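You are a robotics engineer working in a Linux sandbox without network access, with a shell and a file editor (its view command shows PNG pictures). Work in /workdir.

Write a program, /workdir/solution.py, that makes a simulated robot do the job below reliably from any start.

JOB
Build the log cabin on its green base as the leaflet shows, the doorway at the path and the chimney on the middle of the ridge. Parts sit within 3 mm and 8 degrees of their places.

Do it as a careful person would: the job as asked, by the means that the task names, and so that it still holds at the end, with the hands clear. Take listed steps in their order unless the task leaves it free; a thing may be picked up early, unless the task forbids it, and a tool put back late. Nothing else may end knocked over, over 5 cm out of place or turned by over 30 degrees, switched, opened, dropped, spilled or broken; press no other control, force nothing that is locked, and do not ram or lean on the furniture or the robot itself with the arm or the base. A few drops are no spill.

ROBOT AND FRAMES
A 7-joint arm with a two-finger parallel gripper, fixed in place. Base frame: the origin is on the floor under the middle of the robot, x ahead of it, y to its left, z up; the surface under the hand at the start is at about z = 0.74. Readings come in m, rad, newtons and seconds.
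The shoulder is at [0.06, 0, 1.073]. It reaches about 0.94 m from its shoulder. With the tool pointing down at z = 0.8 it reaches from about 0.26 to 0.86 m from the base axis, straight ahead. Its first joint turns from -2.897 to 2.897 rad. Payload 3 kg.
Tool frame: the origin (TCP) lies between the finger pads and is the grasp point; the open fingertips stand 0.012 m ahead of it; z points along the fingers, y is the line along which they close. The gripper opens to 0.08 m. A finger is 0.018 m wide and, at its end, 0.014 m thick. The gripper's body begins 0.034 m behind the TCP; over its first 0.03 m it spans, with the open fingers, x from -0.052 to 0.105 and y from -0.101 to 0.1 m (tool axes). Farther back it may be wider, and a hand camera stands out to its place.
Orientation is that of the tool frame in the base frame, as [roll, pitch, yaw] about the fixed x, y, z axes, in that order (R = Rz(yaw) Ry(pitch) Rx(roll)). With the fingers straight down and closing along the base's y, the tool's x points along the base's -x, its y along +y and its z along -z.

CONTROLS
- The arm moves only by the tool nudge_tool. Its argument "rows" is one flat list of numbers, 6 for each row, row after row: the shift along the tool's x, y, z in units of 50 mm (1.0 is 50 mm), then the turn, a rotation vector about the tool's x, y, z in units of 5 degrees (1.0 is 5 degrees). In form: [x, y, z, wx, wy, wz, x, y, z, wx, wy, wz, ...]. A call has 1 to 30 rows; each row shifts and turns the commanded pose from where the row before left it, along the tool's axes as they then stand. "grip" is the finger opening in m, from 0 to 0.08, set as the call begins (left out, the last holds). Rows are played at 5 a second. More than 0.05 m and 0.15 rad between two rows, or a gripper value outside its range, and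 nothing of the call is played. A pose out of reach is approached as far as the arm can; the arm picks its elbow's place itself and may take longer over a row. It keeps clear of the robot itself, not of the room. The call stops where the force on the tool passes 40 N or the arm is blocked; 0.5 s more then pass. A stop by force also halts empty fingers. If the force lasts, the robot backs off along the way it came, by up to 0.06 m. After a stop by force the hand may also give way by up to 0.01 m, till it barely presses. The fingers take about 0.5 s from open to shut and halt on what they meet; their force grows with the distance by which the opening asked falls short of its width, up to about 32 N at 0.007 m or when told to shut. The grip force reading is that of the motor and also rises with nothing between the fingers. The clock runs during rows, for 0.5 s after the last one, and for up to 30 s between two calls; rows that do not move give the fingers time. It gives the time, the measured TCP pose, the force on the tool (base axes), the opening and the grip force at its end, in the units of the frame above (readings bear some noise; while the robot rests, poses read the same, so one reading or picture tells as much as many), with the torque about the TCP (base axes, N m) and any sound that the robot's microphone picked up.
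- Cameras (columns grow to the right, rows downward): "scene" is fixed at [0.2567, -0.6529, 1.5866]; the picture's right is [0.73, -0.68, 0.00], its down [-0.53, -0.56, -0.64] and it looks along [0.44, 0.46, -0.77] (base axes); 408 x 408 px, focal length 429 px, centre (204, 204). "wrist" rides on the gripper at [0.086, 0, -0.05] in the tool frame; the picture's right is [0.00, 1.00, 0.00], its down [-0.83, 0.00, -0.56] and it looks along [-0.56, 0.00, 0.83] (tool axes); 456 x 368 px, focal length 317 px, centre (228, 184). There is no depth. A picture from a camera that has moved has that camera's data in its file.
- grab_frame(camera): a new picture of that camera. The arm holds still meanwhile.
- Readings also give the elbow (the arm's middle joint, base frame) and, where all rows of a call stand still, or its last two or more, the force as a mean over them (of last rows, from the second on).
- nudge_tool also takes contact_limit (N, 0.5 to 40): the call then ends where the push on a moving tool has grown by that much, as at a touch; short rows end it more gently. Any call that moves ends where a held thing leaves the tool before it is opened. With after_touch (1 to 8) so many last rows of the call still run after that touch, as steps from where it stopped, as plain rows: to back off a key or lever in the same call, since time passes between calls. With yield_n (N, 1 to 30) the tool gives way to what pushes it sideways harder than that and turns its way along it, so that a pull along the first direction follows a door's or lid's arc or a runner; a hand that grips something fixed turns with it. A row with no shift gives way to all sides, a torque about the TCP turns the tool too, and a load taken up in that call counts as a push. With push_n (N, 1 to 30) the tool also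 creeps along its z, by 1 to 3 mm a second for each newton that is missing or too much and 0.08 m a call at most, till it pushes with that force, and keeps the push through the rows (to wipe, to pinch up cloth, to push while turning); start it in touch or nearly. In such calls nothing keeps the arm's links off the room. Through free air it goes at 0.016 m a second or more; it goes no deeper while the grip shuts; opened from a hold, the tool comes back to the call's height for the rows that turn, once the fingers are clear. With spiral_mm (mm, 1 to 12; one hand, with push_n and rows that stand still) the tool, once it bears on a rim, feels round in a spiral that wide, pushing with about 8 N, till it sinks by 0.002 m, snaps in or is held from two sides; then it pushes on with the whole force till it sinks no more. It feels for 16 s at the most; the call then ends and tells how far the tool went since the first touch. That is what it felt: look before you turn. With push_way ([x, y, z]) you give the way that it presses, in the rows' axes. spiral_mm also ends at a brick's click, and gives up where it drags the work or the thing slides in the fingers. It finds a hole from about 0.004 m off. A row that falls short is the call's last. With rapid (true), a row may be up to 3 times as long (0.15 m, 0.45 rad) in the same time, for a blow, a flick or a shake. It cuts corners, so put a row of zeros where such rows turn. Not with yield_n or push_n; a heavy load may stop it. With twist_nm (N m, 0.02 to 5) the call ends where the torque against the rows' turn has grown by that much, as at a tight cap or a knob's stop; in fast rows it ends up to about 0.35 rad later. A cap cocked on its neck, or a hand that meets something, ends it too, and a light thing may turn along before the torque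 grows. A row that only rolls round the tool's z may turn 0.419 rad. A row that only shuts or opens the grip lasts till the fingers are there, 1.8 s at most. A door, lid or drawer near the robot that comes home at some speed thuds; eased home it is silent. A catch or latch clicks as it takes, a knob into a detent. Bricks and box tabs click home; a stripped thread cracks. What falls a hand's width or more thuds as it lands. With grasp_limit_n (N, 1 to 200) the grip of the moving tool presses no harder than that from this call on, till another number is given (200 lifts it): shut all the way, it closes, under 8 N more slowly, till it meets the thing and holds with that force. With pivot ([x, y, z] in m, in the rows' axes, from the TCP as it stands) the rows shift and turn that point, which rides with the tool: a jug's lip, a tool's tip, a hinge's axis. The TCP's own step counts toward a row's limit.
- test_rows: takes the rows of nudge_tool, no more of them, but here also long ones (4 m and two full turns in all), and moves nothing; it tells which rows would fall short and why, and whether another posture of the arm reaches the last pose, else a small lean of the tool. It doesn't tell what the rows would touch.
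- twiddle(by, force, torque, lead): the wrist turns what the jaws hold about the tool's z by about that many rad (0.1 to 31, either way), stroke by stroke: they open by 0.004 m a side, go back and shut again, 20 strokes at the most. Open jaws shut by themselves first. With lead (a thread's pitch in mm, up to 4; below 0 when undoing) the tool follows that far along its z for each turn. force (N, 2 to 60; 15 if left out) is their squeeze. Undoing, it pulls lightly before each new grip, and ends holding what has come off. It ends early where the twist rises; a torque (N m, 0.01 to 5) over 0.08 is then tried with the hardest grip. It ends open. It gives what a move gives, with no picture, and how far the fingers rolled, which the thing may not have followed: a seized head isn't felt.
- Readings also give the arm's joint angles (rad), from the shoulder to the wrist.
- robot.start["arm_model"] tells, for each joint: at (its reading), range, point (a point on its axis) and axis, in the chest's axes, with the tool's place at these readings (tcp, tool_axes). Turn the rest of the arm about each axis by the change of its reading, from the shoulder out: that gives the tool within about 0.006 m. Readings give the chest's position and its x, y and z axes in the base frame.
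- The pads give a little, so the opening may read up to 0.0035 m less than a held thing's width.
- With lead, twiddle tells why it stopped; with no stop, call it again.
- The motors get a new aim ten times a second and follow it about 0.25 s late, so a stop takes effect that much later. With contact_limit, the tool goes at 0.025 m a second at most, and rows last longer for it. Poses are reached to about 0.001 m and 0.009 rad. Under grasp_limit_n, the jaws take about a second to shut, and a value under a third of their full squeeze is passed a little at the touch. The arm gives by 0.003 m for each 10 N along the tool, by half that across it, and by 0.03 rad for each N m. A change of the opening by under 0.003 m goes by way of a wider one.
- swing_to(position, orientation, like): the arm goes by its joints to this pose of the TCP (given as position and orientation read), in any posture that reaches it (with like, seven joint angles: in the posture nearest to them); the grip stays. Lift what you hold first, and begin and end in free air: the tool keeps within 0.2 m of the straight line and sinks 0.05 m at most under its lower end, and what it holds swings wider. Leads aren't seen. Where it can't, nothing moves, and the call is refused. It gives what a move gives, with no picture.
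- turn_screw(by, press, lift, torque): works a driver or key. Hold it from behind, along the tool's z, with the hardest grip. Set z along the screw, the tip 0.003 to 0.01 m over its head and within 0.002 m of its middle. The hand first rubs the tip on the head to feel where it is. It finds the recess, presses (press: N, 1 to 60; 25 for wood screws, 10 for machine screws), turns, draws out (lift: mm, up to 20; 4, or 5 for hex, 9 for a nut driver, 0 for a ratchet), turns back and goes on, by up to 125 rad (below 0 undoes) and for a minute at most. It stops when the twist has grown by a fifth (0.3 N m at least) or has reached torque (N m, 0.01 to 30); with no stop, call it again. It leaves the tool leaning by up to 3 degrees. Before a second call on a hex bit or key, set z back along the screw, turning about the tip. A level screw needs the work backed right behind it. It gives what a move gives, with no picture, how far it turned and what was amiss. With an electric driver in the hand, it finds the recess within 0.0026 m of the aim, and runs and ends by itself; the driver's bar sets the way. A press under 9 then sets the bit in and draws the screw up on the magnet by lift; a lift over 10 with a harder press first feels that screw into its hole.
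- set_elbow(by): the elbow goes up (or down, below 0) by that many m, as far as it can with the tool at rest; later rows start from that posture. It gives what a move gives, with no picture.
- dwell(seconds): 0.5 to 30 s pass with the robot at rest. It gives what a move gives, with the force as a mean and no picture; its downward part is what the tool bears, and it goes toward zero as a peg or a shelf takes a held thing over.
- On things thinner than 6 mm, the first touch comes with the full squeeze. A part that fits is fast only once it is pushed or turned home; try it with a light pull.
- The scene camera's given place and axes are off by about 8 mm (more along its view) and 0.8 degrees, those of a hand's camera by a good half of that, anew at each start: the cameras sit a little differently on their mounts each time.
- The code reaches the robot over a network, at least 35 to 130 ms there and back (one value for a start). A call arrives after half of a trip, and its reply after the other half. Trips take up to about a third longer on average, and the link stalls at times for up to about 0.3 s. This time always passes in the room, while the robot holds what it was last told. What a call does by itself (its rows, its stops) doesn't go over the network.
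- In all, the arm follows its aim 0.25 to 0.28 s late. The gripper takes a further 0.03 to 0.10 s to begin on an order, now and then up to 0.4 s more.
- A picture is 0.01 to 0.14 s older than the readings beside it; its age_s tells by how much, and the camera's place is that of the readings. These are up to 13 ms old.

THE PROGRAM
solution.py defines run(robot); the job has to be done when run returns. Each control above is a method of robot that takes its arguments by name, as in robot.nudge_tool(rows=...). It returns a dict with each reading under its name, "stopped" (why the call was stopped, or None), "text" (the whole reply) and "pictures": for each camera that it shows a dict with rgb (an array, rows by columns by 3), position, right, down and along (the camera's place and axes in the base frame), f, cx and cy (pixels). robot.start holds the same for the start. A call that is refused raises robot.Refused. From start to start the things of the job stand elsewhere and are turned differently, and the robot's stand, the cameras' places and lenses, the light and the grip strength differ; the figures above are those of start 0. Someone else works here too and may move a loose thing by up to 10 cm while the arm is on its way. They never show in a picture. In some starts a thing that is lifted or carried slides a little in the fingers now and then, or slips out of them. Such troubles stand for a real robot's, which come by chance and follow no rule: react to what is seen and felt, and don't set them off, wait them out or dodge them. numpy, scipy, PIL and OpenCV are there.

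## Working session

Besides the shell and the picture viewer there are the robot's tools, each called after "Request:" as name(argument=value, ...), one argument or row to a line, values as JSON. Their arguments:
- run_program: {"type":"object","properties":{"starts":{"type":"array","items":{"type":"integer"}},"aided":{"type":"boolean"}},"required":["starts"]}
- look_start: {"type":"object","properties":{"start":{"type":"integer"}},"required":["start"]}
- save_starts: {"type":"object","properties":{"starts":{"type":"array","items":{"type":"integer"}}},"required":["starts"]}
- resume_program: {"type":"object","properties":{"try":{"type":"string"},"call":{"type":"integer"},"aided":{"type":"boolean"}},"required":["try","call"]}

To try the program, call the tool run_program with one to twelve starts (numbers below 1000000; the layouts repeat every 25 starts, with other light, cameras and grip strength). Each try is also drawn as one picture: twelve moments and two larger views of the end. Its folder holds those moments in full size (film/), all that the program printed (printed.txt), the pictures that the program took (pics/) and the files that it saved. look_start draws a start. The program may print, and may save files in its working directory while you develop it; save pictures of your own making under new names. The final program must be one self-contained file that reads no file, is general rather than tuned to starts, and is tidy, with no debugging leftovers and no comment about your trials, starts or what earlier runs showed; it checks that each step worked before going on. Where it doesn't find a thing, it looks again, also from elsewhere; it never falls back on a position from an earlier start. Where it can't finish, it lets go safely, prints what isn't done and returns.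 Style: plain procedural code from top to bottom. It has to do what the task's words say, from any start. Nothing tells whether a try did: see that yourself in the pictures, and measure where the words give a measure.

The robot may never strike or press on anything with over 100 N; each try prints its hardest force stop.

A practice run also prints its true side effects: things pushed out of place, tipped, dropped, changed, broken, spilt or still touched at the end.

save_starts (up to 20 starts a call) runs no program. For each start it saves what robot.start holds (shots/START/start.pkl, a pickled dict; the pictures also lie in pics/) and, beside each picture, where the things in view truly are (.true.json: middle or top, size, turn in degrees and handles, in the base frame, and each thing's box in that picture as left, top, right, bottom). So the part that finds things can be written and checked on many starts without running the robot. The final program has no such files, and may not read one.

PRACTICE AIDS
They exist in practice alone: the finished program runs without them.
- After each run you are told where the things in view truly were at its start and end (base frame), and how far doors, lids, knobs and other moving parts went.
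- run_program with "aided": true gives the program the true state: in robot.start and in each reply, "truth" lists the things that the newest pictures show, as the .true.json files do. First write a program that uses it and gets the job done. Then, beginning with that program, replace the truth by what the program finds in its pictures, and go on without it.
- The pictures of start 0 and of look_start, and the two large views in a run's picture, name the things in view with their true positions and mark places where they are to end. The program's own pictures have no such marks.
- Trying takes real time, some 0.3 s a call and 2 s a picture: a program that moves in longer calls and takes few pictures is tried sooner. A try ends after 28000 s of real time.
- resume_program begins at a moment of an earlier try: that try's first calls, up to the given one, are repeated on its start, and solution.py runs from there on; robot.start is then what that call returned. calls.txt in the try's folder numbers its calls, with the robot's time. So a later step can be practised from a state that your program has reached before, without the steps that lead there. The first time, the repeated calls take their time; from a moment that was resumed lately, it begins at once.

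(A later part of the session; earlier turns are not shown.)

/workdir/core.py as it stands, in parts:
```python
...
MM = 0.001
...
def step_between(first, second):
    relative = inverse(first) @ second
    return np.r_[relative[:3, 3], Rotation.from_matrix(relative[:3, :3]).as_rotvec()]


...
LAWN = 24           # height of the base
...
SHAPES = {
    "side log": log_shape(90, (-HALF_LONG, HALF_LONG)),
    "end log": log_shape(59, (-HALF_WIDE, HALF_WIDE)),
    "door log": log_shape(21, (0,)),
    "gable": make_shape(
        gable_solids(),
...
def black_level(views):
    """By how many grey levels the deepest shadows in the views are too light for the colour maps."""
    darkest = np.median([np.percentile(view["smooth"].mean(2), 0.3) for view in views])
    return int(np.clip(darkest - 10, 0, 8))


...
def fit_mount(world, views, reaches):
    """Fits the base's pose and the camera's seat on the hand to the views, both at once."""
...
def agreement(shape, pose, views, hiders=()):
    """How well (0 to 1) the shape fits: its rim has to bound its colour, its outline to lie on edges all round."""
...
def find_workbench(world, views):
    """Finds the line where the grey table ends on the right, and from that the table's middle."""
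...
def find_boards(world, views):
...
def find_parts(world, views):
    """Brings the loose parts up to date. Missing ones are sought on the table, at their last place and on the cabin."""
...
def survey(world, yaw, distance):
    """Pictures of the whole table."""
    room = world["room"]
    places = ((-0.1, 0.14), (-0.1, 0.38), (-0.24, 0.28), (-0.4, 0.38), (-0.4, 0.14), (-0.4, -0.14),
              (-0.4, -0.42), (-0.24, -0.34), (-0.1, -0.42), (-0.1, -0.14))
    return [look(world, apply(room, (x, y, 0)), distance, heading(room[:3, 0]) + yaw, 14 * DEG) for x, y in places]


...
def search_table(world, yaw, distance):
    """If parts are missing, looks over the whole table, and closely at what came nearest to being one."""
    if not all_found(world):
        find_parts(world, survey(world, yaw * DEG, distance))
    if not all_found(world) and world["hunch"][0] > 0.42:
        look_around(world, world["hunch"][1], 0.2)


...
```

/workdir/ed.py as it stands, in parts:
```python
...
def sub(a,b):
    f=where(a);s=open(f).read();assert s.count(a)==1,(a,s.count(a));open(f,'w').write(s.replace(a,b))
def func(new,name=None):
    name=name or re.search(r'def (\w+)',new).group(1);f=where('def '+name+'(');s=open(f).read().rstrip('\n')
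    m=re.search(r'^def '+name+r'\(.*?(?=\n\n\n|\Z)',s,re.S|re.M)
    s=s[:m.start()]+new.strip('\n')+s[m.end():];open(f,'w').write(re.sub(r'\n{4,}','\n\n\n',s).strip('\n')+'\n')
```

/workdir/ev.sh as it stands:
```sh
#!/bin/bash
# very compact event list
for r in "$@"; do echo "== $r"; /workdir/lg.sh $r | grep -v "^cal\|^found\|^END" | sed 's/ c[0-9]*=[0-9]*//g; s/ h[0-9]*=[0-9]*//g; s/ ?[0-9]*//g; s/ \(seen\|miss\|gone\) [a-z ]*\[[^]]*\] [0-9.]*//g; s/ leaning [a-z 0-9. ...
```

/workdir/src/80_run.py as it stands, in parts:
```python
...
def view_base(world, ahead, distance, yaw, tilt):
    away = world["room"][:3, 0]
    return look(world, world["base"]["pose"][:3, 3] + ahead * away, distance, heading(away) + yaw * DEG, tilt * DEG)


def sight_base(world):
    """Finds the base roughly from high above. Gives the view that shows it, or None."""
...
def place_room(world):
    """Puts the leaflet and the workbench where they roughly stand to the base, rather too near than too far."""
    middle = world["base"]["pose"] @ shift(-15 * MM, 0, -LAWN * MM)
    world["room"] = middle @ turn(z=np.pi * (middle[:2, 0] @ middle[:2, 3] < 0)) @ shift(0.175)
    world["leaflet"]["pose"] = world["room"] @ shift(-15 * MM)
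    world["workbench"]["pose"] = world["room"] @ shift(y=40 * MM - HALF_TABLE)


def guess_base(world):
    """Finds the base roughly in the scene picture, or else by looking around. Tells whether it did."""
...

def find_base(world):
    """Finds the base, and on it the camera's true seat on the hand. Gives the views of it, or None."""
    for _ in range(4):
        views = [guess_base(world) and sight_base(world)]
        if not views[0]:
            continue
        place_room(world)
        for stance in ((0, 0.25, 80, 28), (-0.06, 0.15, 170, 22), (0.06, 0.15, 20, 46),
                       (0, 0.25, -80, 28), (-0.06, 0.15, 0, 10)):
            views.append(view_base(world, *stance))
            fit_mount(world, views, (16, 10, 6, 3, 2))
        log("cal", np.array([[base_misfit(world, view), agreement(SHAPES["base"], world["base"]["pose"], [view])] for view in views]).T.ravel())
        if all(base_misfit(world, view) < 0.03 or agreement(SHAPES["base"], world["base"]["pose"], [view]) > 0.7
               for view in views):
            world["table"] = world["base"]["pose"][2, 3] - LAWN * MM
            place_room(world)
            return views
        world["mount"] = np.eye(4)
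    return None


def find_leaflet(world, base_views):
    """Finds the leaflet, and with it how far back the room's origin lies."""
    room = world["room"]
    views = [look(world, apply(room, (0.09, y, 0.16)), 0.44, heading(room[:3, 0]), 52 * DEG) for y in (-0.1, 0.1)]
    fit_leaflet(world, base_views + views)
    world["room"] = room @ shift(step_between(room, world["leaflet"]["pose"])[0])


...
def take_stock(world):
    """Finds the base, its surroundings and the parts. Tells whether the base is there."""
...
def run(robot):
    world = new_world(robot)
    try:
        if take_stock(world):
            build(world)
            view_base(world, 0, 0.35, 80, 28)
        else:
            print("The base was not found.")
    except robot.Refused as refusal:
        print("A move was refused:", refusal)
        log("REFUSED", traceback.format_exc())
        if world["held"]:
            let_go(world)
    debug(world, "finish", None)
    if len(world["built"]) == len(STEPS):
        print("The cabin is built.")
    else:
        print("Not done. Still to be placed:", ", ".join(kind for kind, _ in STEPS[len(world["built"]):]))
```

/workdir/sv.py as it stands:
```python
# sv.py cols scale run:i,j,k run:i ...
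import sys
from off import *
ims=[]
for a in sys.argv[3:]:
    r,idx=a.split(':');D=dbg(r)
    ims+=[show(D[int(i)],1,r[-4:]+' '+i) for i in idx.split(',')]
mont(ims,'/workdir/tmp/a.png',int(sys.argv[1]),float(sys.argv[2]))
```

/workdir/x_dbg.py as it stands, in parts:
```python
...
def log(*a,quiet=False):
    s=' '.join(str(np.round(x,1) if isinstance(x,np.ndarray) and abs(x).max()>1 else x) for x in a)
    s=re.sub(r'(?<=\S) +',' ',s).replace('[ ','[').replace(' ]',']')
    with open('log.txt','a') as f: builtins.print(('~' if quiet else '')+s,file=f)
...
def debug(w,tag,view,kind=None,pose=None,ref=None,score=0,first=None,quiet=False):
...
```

View /workdir/tmp/a.png

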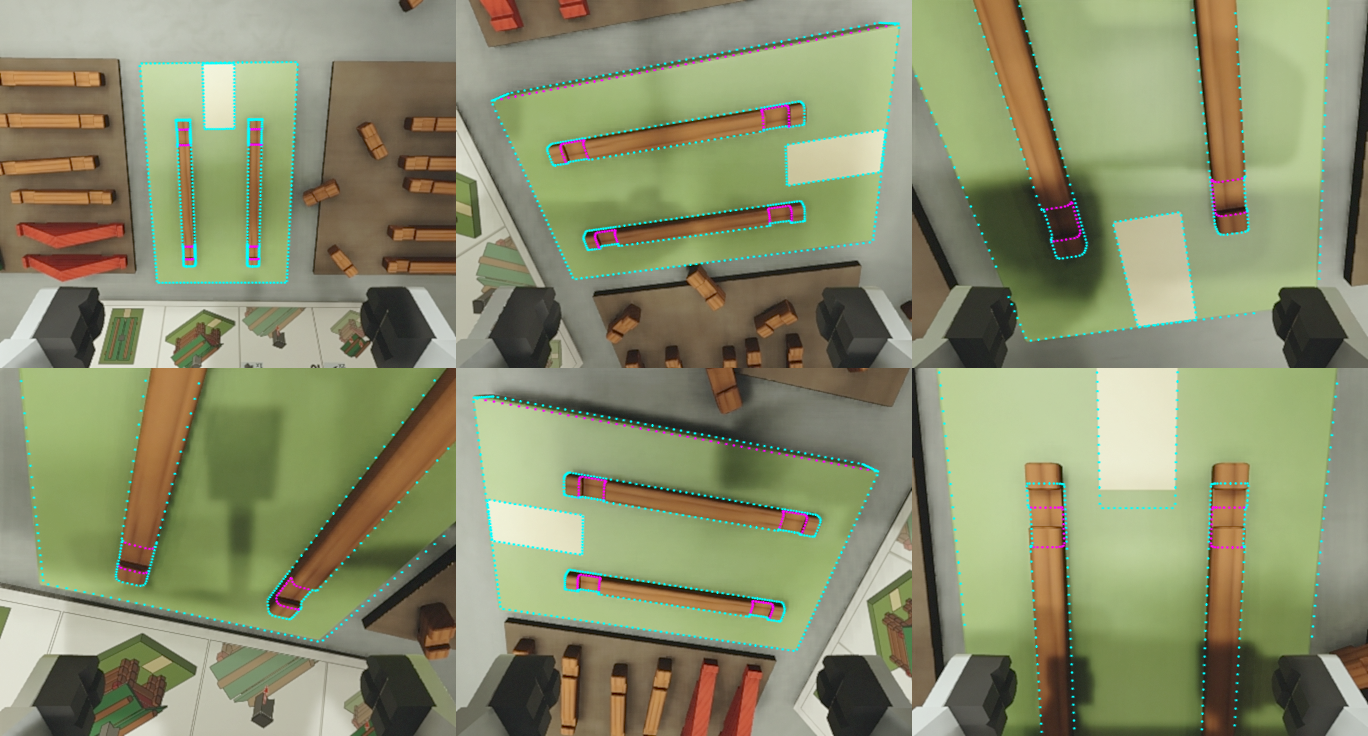

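```bash
cd /workdir && cat src/70_move.py; cat src/55_survey.py
```

```text
# ---------------------------------------------------------------- moving a part

def other_lies(world, part):
    """The part's pose and the others that it could be mistaken for."""
    pose, shape = part["pose"], part["shape"]
    turned = pose @ (BY_ENDS if part["kind"] == "chimney" else ON_SIDE)
    guesses = [resting(world, shape, pose), resting(world, shape, turned)]
    return [pose] + [guess for guess in guesses if abs(guess[2, 3] - pose[2, 3]) < 5 * MM]


def holding(world, grasp):
    """Whether the fingers stand as far apart as this grasp needs."""
    return -4 * MM < world["reading"]["gripper_width"] - grasp["width"] < 1.5 * MM + grasp["slack"]


def look_closely(world, part):
    """Refits the part to a new picture. Tells whether it lies as expected; right after a shift, more leniently."""
    view, shape = snap(world), part["shape"]
    score, pose = best_fit(world, part["kind"], other_lies(world, part), [view], (12, 8, 5, 3, 2), part)
    settled = resting(world, shape, pose)
    if abs(apply(settled, shape["corners"]) - apply(pose, shape["corners"])).max() < 3 * MM:
        hiders = hulls(neighbours(world, shape, pose[:3, 3], part))
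        settled = fit(shape, settled, [view], (5, 3, 2), leeway(5, 5, 0.1, 0.1, 0.1, 5, inverse(settled)), hiders)
        if agreement(shape, settled, [view], hiders) > score - 0.15:
            pose = settled
    debug(world, "close", view, part["kind"], pose, part["pose"], score)
    distance, angle = gap_between(part["pose"], pose)
    if score < (0.45 if world["failed"] else 0.6) or mistaken(world, part["kind"], score, pose, [view], part):
        world["doubt"] = pose[:3, 3]
        return False
    part.update(pose=pose, shifted=max(distance / (4 * MM), angle / (7 * DEG)) > (2.5 if part["shifted"] else 1))
    return not part["shifted"]


def still_there(world, part):
    """Whether a new picture shows the part where it was seen last."""
    view = snap(world)
    score, pose = best_fit(world, part["kind"], [part["pose"]], [view], (4, 2), part)
    debug(world, "close", view, part["kind"], pose, part["pose"], score)
    return score > (0.7 if part["shape"]["radius"] > 0.05 else 0.5) and gap_between(part["pose"], pose)[0] < 3 * MM


def approach(world, goal, opening):
    """Lowers the open fingers to the goal, gently. Tells whether nothing was in their way."""
    ready = goal @ shift(z=-22 * MM)
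    if (play(world, straight(world["aim"], ready, 15 * MM) + [ready])
            and steer(world, ready, finger_points(opening), 1.2 * MM)):
        path = [world["aim"] @ shift(z=depth * MM) for depth in (4, 7, 10, 13, 16, 18, 19.5, 21, 22)]
        play(world, path, contact_limit=5)
    return gap_between(goal, world["tool"])[0] < 3.7 * MM


def note_failure(world, part, pose):
    """Rules out this tool pose for now, and has the part sought afresh."""
    world["failed"].append(pose)
    world["doubt"] = part["pose"][:3, 3]
    part["doubted"] = True


def reach_for(world, move):
    """Brings the open fingers round the part. Tells whether they are there."""
    part, grasp = move["part"], move["grasp"]
    part["pose"] = move["start"]
    free = travel(world, part["pose"] @ grasp["pose"] @ shift(z=-HOVER), grip=move["opening"])
    for second_time in (False, True):
        if free and not look_closely(world, part):
            if world["doubt"] is None:
                return False
            break
        if not free or not approach(world, part["pose"] @ grasp["pose"], move["opening"]):
            break
        if second_time or grasp["slack"] or still_there(world, part):
            return True
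        withdraw(world)
    log("   blocked", step_between(part["pose"] @ grasp["pose"], world["tool"]) / U, world["reading"]["wrist_force"], (world["reading"]["stopped"] or "")[:40])
    note_failure(world, part, move["start"] @ grasp["pose"])
    return False


def withdraw(world):
    slide(world, -world["aim"][:3, 2] * HOVER, 10 * MM)


def pick_up(world, move):
    """Grips the part and lifts it. Tells whether it is in the hand."""
    part, grasp = move["part"], move["grasp"]
    if reach_for(world, move):
        miss = step_between(part["pose"] @ grasp["pose"], world["tool"]) * (1, 0, 1, 0, 1, 0)
        set_grip(world, 0)
        log("   width", world["reading"]["gripper_width"], world["reading"]["wrist_force"], (miss / U)[[0, 2]], (step_between(part["pose"] @ grasp["pose"], world["tool"]) / U)[[0, 2]], quiet=holding(world, grasp))
        if holding(world, grasp):
            forget(world, part)
            world.update(held=part, hold=inverse(stepped(grasp["pose"], miss)), failed=[])
            slide(world, (0, 0, 25 * MM), 6 * MM)
            return True
        set_grip(world, move["opening"])
        note_failure(world, part, move["start"] @ grasp["pose"])
    withdraw(world)
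    return False


def stroke(world, move):
    """Draws or tips a part with the fingertips, which leaves it to be found anew."""
    part, path = move["part"], move["path"]
    planned = part["pose"]
    there = travel(world, path[0] @ shift(z=-HOVER), grip=move["opening"])
    if there and look_closely(world, part):
        path = [shift(*(part["pose"] - planned)[:3, 3]) @ pose for pose in path]
        if approach(world, path[0], move["opening"]):
            play(world, path[1:], **move["options"])
            part["pose"] = path[-1] @ inverse(path[0]) @ part["pose"]
        log("   stroke", (world["tool"] - path[-1])[:3, 3] / MM, world["reading"]["wrist_force"], (world["reading"]["stopped"] or "")[:60])
        world["aim"] = world["tool"]
        withdraw(world)
    elif there and world["doubt"] is None:
        return
    note_failure(world, part, move["path"][0])


def measure_hold(world, grasp):
    """Sees how the held part sits between the fingers, where its weight may have made it sink and tip.

    Gives the view and the score of the fit.
    """
    view, shape, hold, tool = snap(world), world["held"]["shape"], world["hold"], world["tool"]
    holds = [hold, inverse(grasp["square"])] if grasp["slack"] else [hold]
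    down = -tool[2, :3] * (1, 0, 1)
    tipping = np.clip(np.cross(hold[:3, 3], down)[1] / (12 * MM), -1, 1)
    fits = []
    for pitch, depth, doubt, start in product((0, 6, 13, 22), (0, 3, 8), (0.3, 2), holds):
        stiffness = leeway(doubt, 0.5, 5, 0.1 + grasp["slack"] / MM, 2, 0.3, inverse(hold))
        guess = tool @ shift(*depth * MM * down) @ turn(y=tipping * pitch * DEG) @ start
        pose = fit(shape, guess, [view], (8, 5, 3, 2) if pitch + depth + doubt > 1 else (4, 3, 2), stiffness)
        fits.append((agreement(shape, pose, [view]) - 0.005 * (pitch + depth + 5 * doubt), pose))
    score, pose = max(fits, key=lambda entry: entry[0])
    debug(world, "hold", view, world["held"]["kind"], pose, tool @ hold, score)
    if score > 0.35:
        world["hold"] = inverse(tool) @ pose
    return view, score


def height_over(world, goal):
    return (world["tool"] @ world["hold"] - goal)[2, 3]


def lower(world, goal, above, below):
    """Lowers the held part on to the goal until it touches. Gives how far above the goal that was."""
    ready = shift(z=above) @ goal @ inverse(world["hold"])
    load = apply(world["hold"], world["held"]["shape"]["corners"])
    if (play(world, straight(world["aim"], ready, 3 * MM) + [ready], contact_limit=5)
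            and steer(world, ready, load, 0.6 * MM)):
        slide(world, (0, 0, -above - below), 1.2 * MM, contact_limit=4)
    log("   seat", step_between(goal, world["tool"] @ world["hold"]) / U, world["reading"]["wrist_force"], world["reading"]["gripper_width"], (world["reading"]["stopped"] or "free")[-50:])
    return height_over(world, goal)


def likeliest_offset(misses):
    """Where the notches most likely mesh, given the offsets at which they did not."""
    offsets = grid(np.linspace(-3, 3, 25), np.linspace(-3, 3, 25)) * MM
    chances = np.exp(-np.hypot(np.linalg.norm(offsets, axis=1), 0.7 * MM) / (0.6 * MM))
    for miss in misses:
        chances *= 1 - 0.5 * ramp(abs(offsets - miss).max(1), MM, 0.3 * MM)
    return offsets[np.argmax(chances)]


def rub(world, goal):
    """Rubs the held part lightly over the logs towards the goal, so that it sinks in where the notches mesh.

    Gives how far above the goal it ends.
    """
    world["aim"] = world["tool"]
    way = (goal - world["tool"] @ world["hold"])[:3, 3] * (1, 1, 0)
    path = straight(world["tool"], shift(*way) @ world["tool"], 0.25 * MM)
    play(world, path + path[-1:] * 2, push_n=2, push_way=(-world["tool"][2, :3]).tolist())
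    world["aim"] = world["tool"]
    if height_over(world, goal) < 3.2 * MM:
        slide(world, (0, 0, -7 * MM), 1.2 * MM, contact_limit=3)
    log("   rub", step_between(goal, world["tool"] @ world["hold"]) / U, world["reading"]["wrist_force"])
    return height_over(world, goal)


def seat(world, grasp, goal):
    """Sets the held part into its place on the cabin. Tells whether it has sunk in there."""
    part, misses = world["held"], []
    notched = part["kind"] not in ("roof panel", "chimney")
    if part["kind"] == "roof panel":
        # Set down a little way up the slope, it clears the gables' lips and then slides down to them.
        goal = goal @ shift(y=3 * MM * np.sign(goal[2, 1]))
    for _ in range(8):
        view, score = measure_hold(world, grasp)
        load = part["shape"]["hull"], world["tool"] @ world["hold"]
        if (score < 0.3 and not misses) or base_misfit(world, view, [load]) > 0.12:
            return False
        for rubbing in (False, True, True, True) if notched else (False,):
            target = goal @ shift(*likeliest_offset(misses))
            height = rub(world, target) if rubbing else lower(world, target, 7 * MM, 5 * MM)
            if height < -4 * MM or height > 12 * MM or not holding(world, grasp):
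                return False
            if height < 2.3 * MM:
                ease_home(world, shift(z=height + 0.3 * MM) @ goal)
                return True
            misses.append(step_between(shift(z=height) @ goal, world["tool"] @ world["hold"])[:2])
        slide(world, (0, 0, 5 * MM), 5 * MM)
    return False


def ease_home(world, goal):
    """Eases the seated part, and the logs under it within their play, towards the goal."""
    for _ in range(3):
        error = (goal - world["tool"] @ world["hold"])[:3, 3]
        if np.linalg.norm(error[:2]) < 0.8 * MM or not slide(world, 0.7 * error, MM, contact_limit=4):
            break
    log("   centred", step_between(goal, world["tool"] @ world["hold"]) / U, quiet=True)


def release(world, pile):
    """Lets go of the held part, which joins the loose or the built ones, and withdraws."""
    part = world["held"]
    part["pose"] = world["tool"] @ world["hold"]
    set_grip(world, min(world["reading"]["gripper_width"] + 9 * MM, WIDE_OPEN))
    world[pile].append(part)
    world["held"] = None
    withdraw(world)


def set_aside(world, move):
    """Puts the held part down beside the cabin. Where there is room, it makes up for how it sits in the fingers."""
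    part, grasp = move["part"], move["grasp"]
    measure_hold(world, grasp)
    goals = spare_poses(world, part, UPRIGHT) if move["final"] else [move["goal"]]
    goal = best_access(world, part, goals, dict(grasp, pose=inverse(world["hold"]) @ shift(z=-3 * MM)), (0,))[1]
    if goal is None:
        goal = move["start" if move["final"] else "goal"] @ grasp["pose"] @ world["hold"]
        points = apply(goal, part["shape"]["samples"][:, 0])
        goal = shift(z=max(0, *ground(world, points) - points[:, 2])) @ goal
    if holding(world, grasp):
        travel(world, shift(z=1.5 * SAG) @ goal @ inverse(world["hold"]))
    if holding(world, grasp):
        measure_hold(world, grasp)
        if lower(world, goal, 8 * MM, 15 * MM) < 25 * MM:
            release(world, "loose")


def let_go(world):
    """Puts down a part that sits in the fingers in an unknown way, feeling for the table on a free spot."""
    part = world["held"]
    spot = free_spots(world, part)[0]
    height = 2 * part["shape"]["radius"] + HOVER
    if travel(world, shift(*spot) @ shift(z=height) @ turn(z=heading(spot)) @ DOWN):
        slide(world, (0, 0, TIP + 2 * MM - height), 4 * MM, contact_limit=3)
    release(world, "loose")


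def deliver(world, move):
    """Carries the held part to its goal or, failing that, to a free spot. Tells whether it is at its goal."""
    grasp = move["grasp"]
    if move["final"]:
        if travel(world, shift(z=2 * SAG) @ move["goal"] @ inverse(world["hold"])) and seat(world, grasp, move["goal"]):
            release(world, "built")
            return True
        slide(world, (0, 0, 25 * MM), 8 * MM)
    if holding(world, grasp):
        log("   aside", world["reading"]["gripper_width"])
        set_aside(world, move)
    log("   DROPPED", world["reading"]["clock"], world["tool"][:3, 3] / MM, world["reading"]["gripper_width"], quiet=not world["held"])
    arrived = not move["final"] and not world["held"]
    if world["held"] and world["reading"]["gripper_width"] > 2 * MM:
        let_go(world)
    world.update(held=None, doubt=world["tool"][:3, 3])
    move["part"]["doubted"] = True
    return arrived
def gone(world, part, views):
    """Whether the views show that the loose part is no longer where it was."""
    hiders = hulls(neighbours(world, part["shape"], part["pose"][:3, 3], part))
    points = apply(part["pose"], part["shape"]["samples"][::9, 0])
    showing = [view for view in views if in_sight(view, points, hiders).mean() > 0.7]
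    if not showing:
        return False
    score, pose = best_fit(world, part["kind"], [part["pose"]], showing, (4, 2), part)
    log("   gone", part["kind"], part["pose"][:3, 3] / MM, round(score, 2), quiet=score > 0.4 and gap_between(part["pose"], pose)[0] < 3 * MM)
    return (score < 0.4 or gap_between(part["pose"], pose)[0] > 3 * MM
            or mistaken(world, part["kind"], score, pose, showing, part))


def find_parts(world, views):
    """Brings the loose parts up to date. Missing ones are sought on the table, at their last place and on the cabin."""
    world["hunch"] = 0, None
    lost = [part for part in world["loose"] if part["doubted"] or gone(world, part, views)]
    for part in lost:
        forget(world, part)
    lost += [make_thing(kind, world["base"]["pose"] @ place) for kind, place in STEPS[len(world["built"]):][:1]]
    for height in [10 * MM] + [place[2, 3] + 17 * MM for _, place in STEPS[:len(world["built"])][-1:]]:
        plan = make_plan(world, views, height, [world["workbench"]])
        for kind in ("roof panel", "gable", "side log", "end log", "door log"):
            if missing(world, kind):
                find_coloured(world, views, plan, kind)
        if missing(world, "chimney"):
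            find_chimney(world, views, plan)
        for part in lost:
            if missing(world, part["kind"]):
                guesses = [part["pose"], shift(z=4.5 * MM) @ part["pose"]]
                note_part(world, part["kind"], *best_fit(world, part["kind"], guesses, views, (8, 5, 3, 2)), views)
        if all_found(world):
            return


def forget(world, part):
    for pile in ("loose", "built"):
        world[pile] = others(world[pile], part)


def all_found(world):
    return not any(missing(world, kind) for kind in LIES)


def survey(world, yaw, distance):
    """Pictures of the whole table."""
    room = world["room"]
    places = ((-0.1, 0.14), (-0.1, 0.38), (-0.24, 0.28), (-0.4, 0.38), (-0.4, 0.14), (-0.4, -0.14),
              (-0.4, -0.42), (-0.24, -0.34), (-0.1, -0.42), (-0.1, -0.14))
    return [look(world, apply(room, (x, y, 0)), distance, heading(room[:3, 0]) + yaw, 14 * DEG) for x, y in places]


def look_around(world, place, distance):
    """Takes stock of the parts round the place, from more sides as long as any is missing."""
    place = np.r_[place[:2], world["table"]]
    views = []
    for yaw, farther in ((0, 1), (80, 1.07), (160, 1.2), (-70, 1.33)):
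        views.append(look(world, place, distance * farther, heading(place) + yaw * DEG, 16 * DEG))
        debug(world, "search", views[-1])
        if len(views) > 1:
            find_parts(world, views)
            if all_found(world):
                return


def search_table(world, yaw, distance):
    """If parts are missing, looks over the whole table, and closely at what came nearest to being one."""
    if not all_found(world):
        find_parts(world, survey(world, yaw * DEG, distance))
    if not all_found(world) and world["hunch"][0] > 0.42:
        look_around(world, world["hunch"][1], 0.2)


def search(world, place):
    """Takes stock of the parts round the place, and looks farther afield as long as any is missing."""
    look_around(world, place, 0.3)
    search_table(world, 70, 0.3)
    search_table(world, -20, 0.34)
```

```bash
cd /workdir && python3 sv.py 3 1 058_start255:32,33,34,35,41,43; grep -v '^~\|search$\|leaning\|miss\|seen\|gone' runs/058_start255/log.txt | cut -c1-160 | sed -n 18,32p;  grep -n 'WRONG\|FOLLOW\|check' runs/058_start255/log.txt | head -20
```

```text
   30 close [0.2 0.4 0. 0. -0. -0.1] 0.82
   31 close [-1. -0. 0.1 0.3 -0.6 0.1] 0.8
   32 hold [-0. -0. 1. 0.2 -0. 0.] 0.17
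   aside 0.0413
   33 hold [0. -0. 0.9 0.3 -0. 0.] 0.26
   34 hold [-0. -0. 0.7 0.2 -0. 0.] 0.21
   seat [-0.69 0.87 -0.55 0. 0.09 -0.26] [1.4, 0.2, 0.5] 0.0413 es on the row's line, as far along as the tool got
   35 FOLLOW [611.7 -55.4 763.6]
0 door log t 811.7 from [568. 131.9 757.6] [0. 0.01 1.] grasp [0. 0. 6.] [0. 0. -1.] 62 [0. -0. 1.] True
   39 close [2.2 -0.4 0.4 -0.4 0.2 1.] 0.8
   40 close [-0.8 0.2 0.2 0.9 -0.9 0.1] 0.65
   41 hold [-0. -0. 2. 0.1 -0. 0.] 0.26
   aside 0.0413
   42 hold [-0. -0. 1.5 0.1 -0. 0.] 0.23
   43 hold [0. -0. 1.6 0.3 -0. 0.] 0.23
635:   35 FOLLOW [611.7 -55.4 763.6]
745:   62 check [-2.7 -0.7 0.6 0.1 -0.4 0.9] 0.68
747:   63 check [-2.7 -0.8 0.6 0.1 -0.5 0.9] 0.54
749:   64 check [-2.6 -0.7 0.6 0.2 -0.7 0.7] 0.46
750:   WRONG [0]
803:   78 check [-2.4 -0.7 0.6 0.2 -0.4 1.] 0.67
805:   79 check [-2.4 -0.7 0.6 0. -0.4 1.2] 0.53
807:   80 check [-2.3 -0.4 0.4 -0.3 -0.7 0.9] 0.44
808:   WRONG [0]
980:   123 check [-2.5 -1.1 0.5 0.2 -0.2 0.3] 0.68
982:   124 check [-2.4 -1. 0.4 0. -0.2 0.4] 0.54
984:   125 check [-2.4 -1. 0.3 0.2 -0.4 0.2] 0.46
985:   WRONG [0]
1334:   224 check [-2.4 -0.3 0.8 0. -0.5 1.5] 0.67
1336:   225 check [-2.4 -0.3 0.8 -0.1 -0.6 1.5] 0.54
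1338:   226 check [2.1 0.6 0.1 -0.1 1.1 3.5] 0.47
1356:~   231 check [2.7 0.2 3. 0.1 0.3 1.4] 0.58
1357:   231 check [-2.8 -1.3 1.9 0.3 -0.5 0.7] 0.64
1359:~   232 check [2.9 0.4 3.3 -0.2 -0. 2.] 0.47
1360:   232 check [-2.7 -1.2 1.9 0.1 -0.4 0.9] 0.5
```

View /workdir/tmp/a.png

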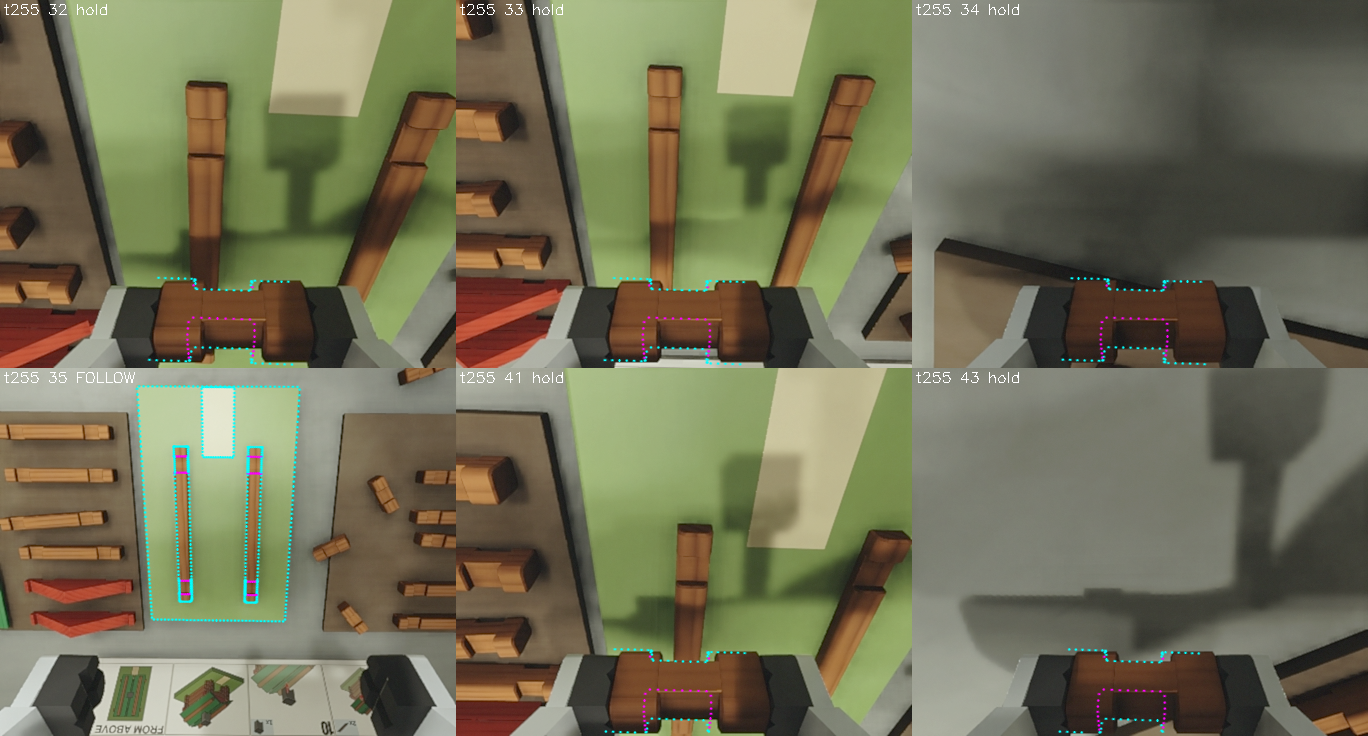

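```bash
cd /workdir && python3 - <<'E'
from ed import *
func('''def find_base(world):
    """Finds the base, and on it the camera's true seat on the hand. Gives the views of it."""
    world.update(mount=np.eye(4), black=0)
    views = [guess_base(world) and sight_base(world)]
    if not views[0]:
        return []
    place_room(world)
    for stance in ((0, 0.25, 80, 28), (-0.06, 0.15, 170, 22), (0.06, 0.15, 20, 46),
                   (0, 0.25, -80, 28), (-0.06, 0.15, 0, 10)):
        views.append(view_base(world, *stance))
        fit_mount(world, views, (16, 10, 6, 3, 2))
    return views


def base_score(world, views):
    """How well the base's noted pose fits the worst of the views."""
    scores = [agreement(SHAPES["base"], world["base"]["pose"], [view]) for view in views]
    log("cal", np.array(scores))
    return min(scores, default=0)
''','find_base')
func('''def take_stock(world, least_score):
    """Finds the base, its surroundings and the parts. Tells whether the base was there and stood still meanwhile."""
    base_views = find_base(world)
    if base_score(world, base_views) < least_score:
        return False
    world.update(table=world["base"]["pose"][2, 3] - LAWN * MM, black=black_level(base_views))
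    place_room(world)
    find_leaflet(world, base_views)
    views = survey(world, 0, 0.36)
    if base_score(world, [view_base(world, 0, 0.3, 0, 18)]) < least_score:
        return False
    find_workbench(world, views)
    find_boards(world, views)
    find_parts(world, views)
    debug(world, "survey", views + base_views)
    search_table(world, 70, 0.3)
    log("found", len(world["loose"]), "black", world["black"], "mount", step_between(np.eye(4), world["mount"]) / U, world["base"]["pose"][:3, 3] / MM)
    return True
''')
sub('''        if take_stock(world):
''','''        if any(take_stock(world, least_score) for least_score in (0.6, 0.55, 0.5, 0.4)):
''')
E
./build.sh x_dbg.py; sed -n 40,62p src/80_run.py; cat x_dbg.py | head -60; cat build.sh
```

```text
        place_room(world)
    return bool(poses)


def find_base(world):
    """Finds the base, and on it the camera's true seat on the hand. Gives the views of it."""
    world.update(mount=np.eye(4), black=0)
    views = [guess_base(world) and sight_base(world)]
    if not views[0]:
        return []
    place_room(world)
    for stance in ((0, 0.25, 80, 28), (-0.06, 0.15, 170, 22), (0.06, 0.15, 20, 46),
                   (0, 0.25, -80, 28), (-0.06, 0.15, 0, 10)):
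        views.append(view_base(world, *stance))
        fit_mount(world, views, (16, 10, 6, 3, 2))
    return views


def base_score(world, views):
    """How well the base's noted pose fits the worst of the views."""
    scores = [agreement(SHAPES["base"], world["base"]["pose"], [view]) for view in views]
    log("cal", np.array(scores))
    return min(scores, default=0)
import pickle,builtins,traceback,re
U=np.repeat([MM,DEG],3)
np.set_printoptions(precision=2,suppress=True,linewidth=200)
DBG=[]
def log(*a,quiet=False):
    s=' '.join(str(np.round(x,1) if isinstance(x,np.ndarray) and abs(x).max()>1 else x) for x in a)
    s=re.sub(r'(?<=\S) +',' ',s).replace('[ ','[').replace(' ]',']')
    with open('log.txt','a') as f: builtins.print(('~' if quiet else '')+s,file=f)
def slim(v): return v and ([slim(x) for x in v] if isinstance(v,list) else {k:v[k] for k in ('rgb','nominal','camera','f','centre','tool','fingers')})
def lite(t): return {k:t[k] for k in t if k!='shape'}
def debug(w,tag,view,kind=None,pose=None,ref=None,score=0,first=None,quiet=False):
    if tag=='finish':
        b=w['base']['pose'];away=heading(w['leaflet']['pose'][:3,0])
        vs=[look(w,apply(b,(0,0,.07)),.24,away+yaw*DEG,52*DEG) for yaw in (110,40,-60)]
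        out=[]
        for k,(kind,place) in list(enumerate(STEPS))[:len(w['built'])][-7:]:
            sc,p=best_fit(w,kind,[b@place],vs,(8,5,3,2),w['built'][k]);e=step_between(b@place,p)/U
            out.append('%s %.2f %s %.1f'%(kind[:4],sc,e[:3].round(1),np.linalg.norm(e[3:])))
        log('END',w['reading']['clock'],' | '.join(out))
        for v in vs: debug(w,'end',v)
        return
    log('  ',len(DBG),tag,*([] if ref is None else [(step_between(ref,pose)/U).round(1),round(score,2)]),*([pose[:3,3]/MM] if tag=='FOLLOW' else []),quiet=quiet or tag=='end')
    if quiet: return
    DBG.append(0)
    with open('dbg.pkl','ab') as f: pickle.dump(dict(tag=tag,view=slim(view),first=slim(first),part=kind and dict(kind=kind,pose=pose),ref=ref,score=score,hold=w['hold'],cast=w['cast'],mount=w['mount'],base=w['base']['pose'],leaflet=w['leaflet']['pose'],workbench=w['workbench']['pose'],built=[lite(t) for t in w['built']],loose=[lite(t) for t in w['loose']],boards=w['boards'] if len(DBG)==1 else None,clock=w['reading']['clock'],shoulder=w['shoulder'],lens=w['lens'],table=w['table']),f)
_run=run
def run(robot):
    try: _run(robot)
    except Exception as e:
        log(traceback.format_exc());builtins.print('CRASH',repr(e)[:200])
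#!/bin/bash
# build.sh [extra files...]: joins src/[0-9]*.py (+ extras) into solution.py; without extras the log()/debug() lines are left out
cd /workdir; python3 - "$@" <<'P'
import sys,glob,re
fs=sorted(glob.glob('src/[0-9]*.py'))
code='\n\n\n'.join(open(f).read().strip('\n') for f in fs)+'\n'
clean=re.sub(r'(?m)^ +(log|debug)\(.*\n','',code)
open('core.py','w').write(clean)
open('solution.py','w').write(code+''.join('\n\n'+open(f).read() for f in sys.argv[1:]) if sys.argv[1:] else clean)
P
```

```bash
cd /workdir && N=900 ./ev.sh 058_start259 058_start252 058_start266
```

```text
== 058_start259
11e t462 (652,-293):(3/3) blocked [-0.9 1.7 -49.8 0.3 0.2 0.2] [0.4, 1.3, -0.1];16r t658 (711,-486):   DROPPED 676.9 [667.2 -483. 954.8] 0.0(3/0);17r t739 (693,-594)*:(5/3);17r t777 (696,-599)*:(3/1) stroke [-0.5 -1.9 2.2] [0.4, 0.4, 3.4];17r t840 (584,-606)*: stroke [-0.5 -2.1 -4.8] [1.1, -1.1, 3.5];17r t907 (496,-584)*: aside(4/6)   DROPPED 927.4 [349.6 -534.9 853.3] 0.0001;17r t949 (444,-511):   DROPPED 970.2 [653.2 -141.9 941.5] 0.0001;17r t983 (655,-242)*: aside S-0.3;17r t1024 (546,-337) up-0.0,0.7*: aside   DROPPED 1043.9 [509.4 -417.6 851.1] 0.0001;17r t1065 (504,-336)*: aside S0.4;17r t1105 (545,-337) up-0.0,0.7*: aside S12.4 DROPPED 1128.0 [459.8 -445.3 815.4] 0.0;17r t1142 (370,-434)*: aside S0.0;17r t1188 (544,-388) up-0.0,0.7*: width 0.0002 [-0.2, -0.2, 0.5] [0.82 0.39] [0.55 0.44];17r t1213 (565,-392)*: aside S-0.8;17r t1257 (544,-337) up0.0,0.7*: aside S-1.9;

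== 058_start252
3s t211 (686,308):   DROPPED 228.8 [654. 52.4 862.1] 0.0;5d t307 (716,177)*: aside S0.2;6d t374 (457,142) up0.0,1.0*: aside S-0.6;13s t655 (674,165) up-0.1,1.0*: aside S-0.0;13s t698 (601,272) up0.0,1.0*: aside S0.3;13s t753 (599,273) up1.0,0.0*: aside S0.8;15g t870 (788,-182) up0.0,0.8*:(0/4) stroke [-20.2 33.7 -17.7] [-0.9, 2.4, 5.1];15g t901 (777,-210) up-0.0,1.0*: stroke [0.7 1. 0.2] [-0.1, 1.8, 5.9];15g t931 (803,-234) up0.0,1.0*: aside   DROPPED 951.0 [780.9 -236.4 877.2] 0.0;15g t966 (792,-234) up0.0,1.0*: aside S0.0;15g t1011 (483,-224) up0.0,0.9*: stroke [-0.7 -0.03 -0.72] [0.8, 0.7, -0.2];18c t1153 (462,-428) up-0.0,1.0*: aside S0.3;

== 058_start266
13s t605 (837,404) up0.0,1.0*: stroke [12.3 1. -13.9] [-4.6, -0.6, 3.0] stopped in row 15: the force on the tool changed by as much;13s t653 (814,450) up-0.0,1.0*: stroke [62. -1.2 -13.9] [-2.4, 0.1, 2.2] stopped in row 19: the force on the tool changed by as much;13s t696 (803,465) up-0.0,1.0*: stroke [33.4 -1.4 -13.7] [0.4, 1.2, 1.1] stopped in row 14: the force on the tool changed by as much;13s t735 (793,482) up-0.0,1.0*: stroke [68.5 -0.2 -12.4] [0.0, 0.7, 1.2] stopped in row 9: the force on the tool changed by as much a;13s t776 (783,495) up0.0,1.0*: stroke [0.9 -0.6 -13.9] [2.8, 1.0, 2.6];13s t818 (775,499) up-0.0,1.0*: stroke [1. 0.7 -6.7] [1.6, -0.7, 2.8];13s t858 (730,503) up0.0,1.0*: stroke [2.4 0.1 0.5] [1.4, -1.7, 3.0];13s t891 (670,504) up-0.0,1.0*: aside S-0.7;13s t939 (433,372) up0.0,1.0*: aside S0.6 unwound [-0.6 -0.4 0.5 2.3 0.2 1.2 -0.2];13s t1001 (429,374) up1.0,0.0*:
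```

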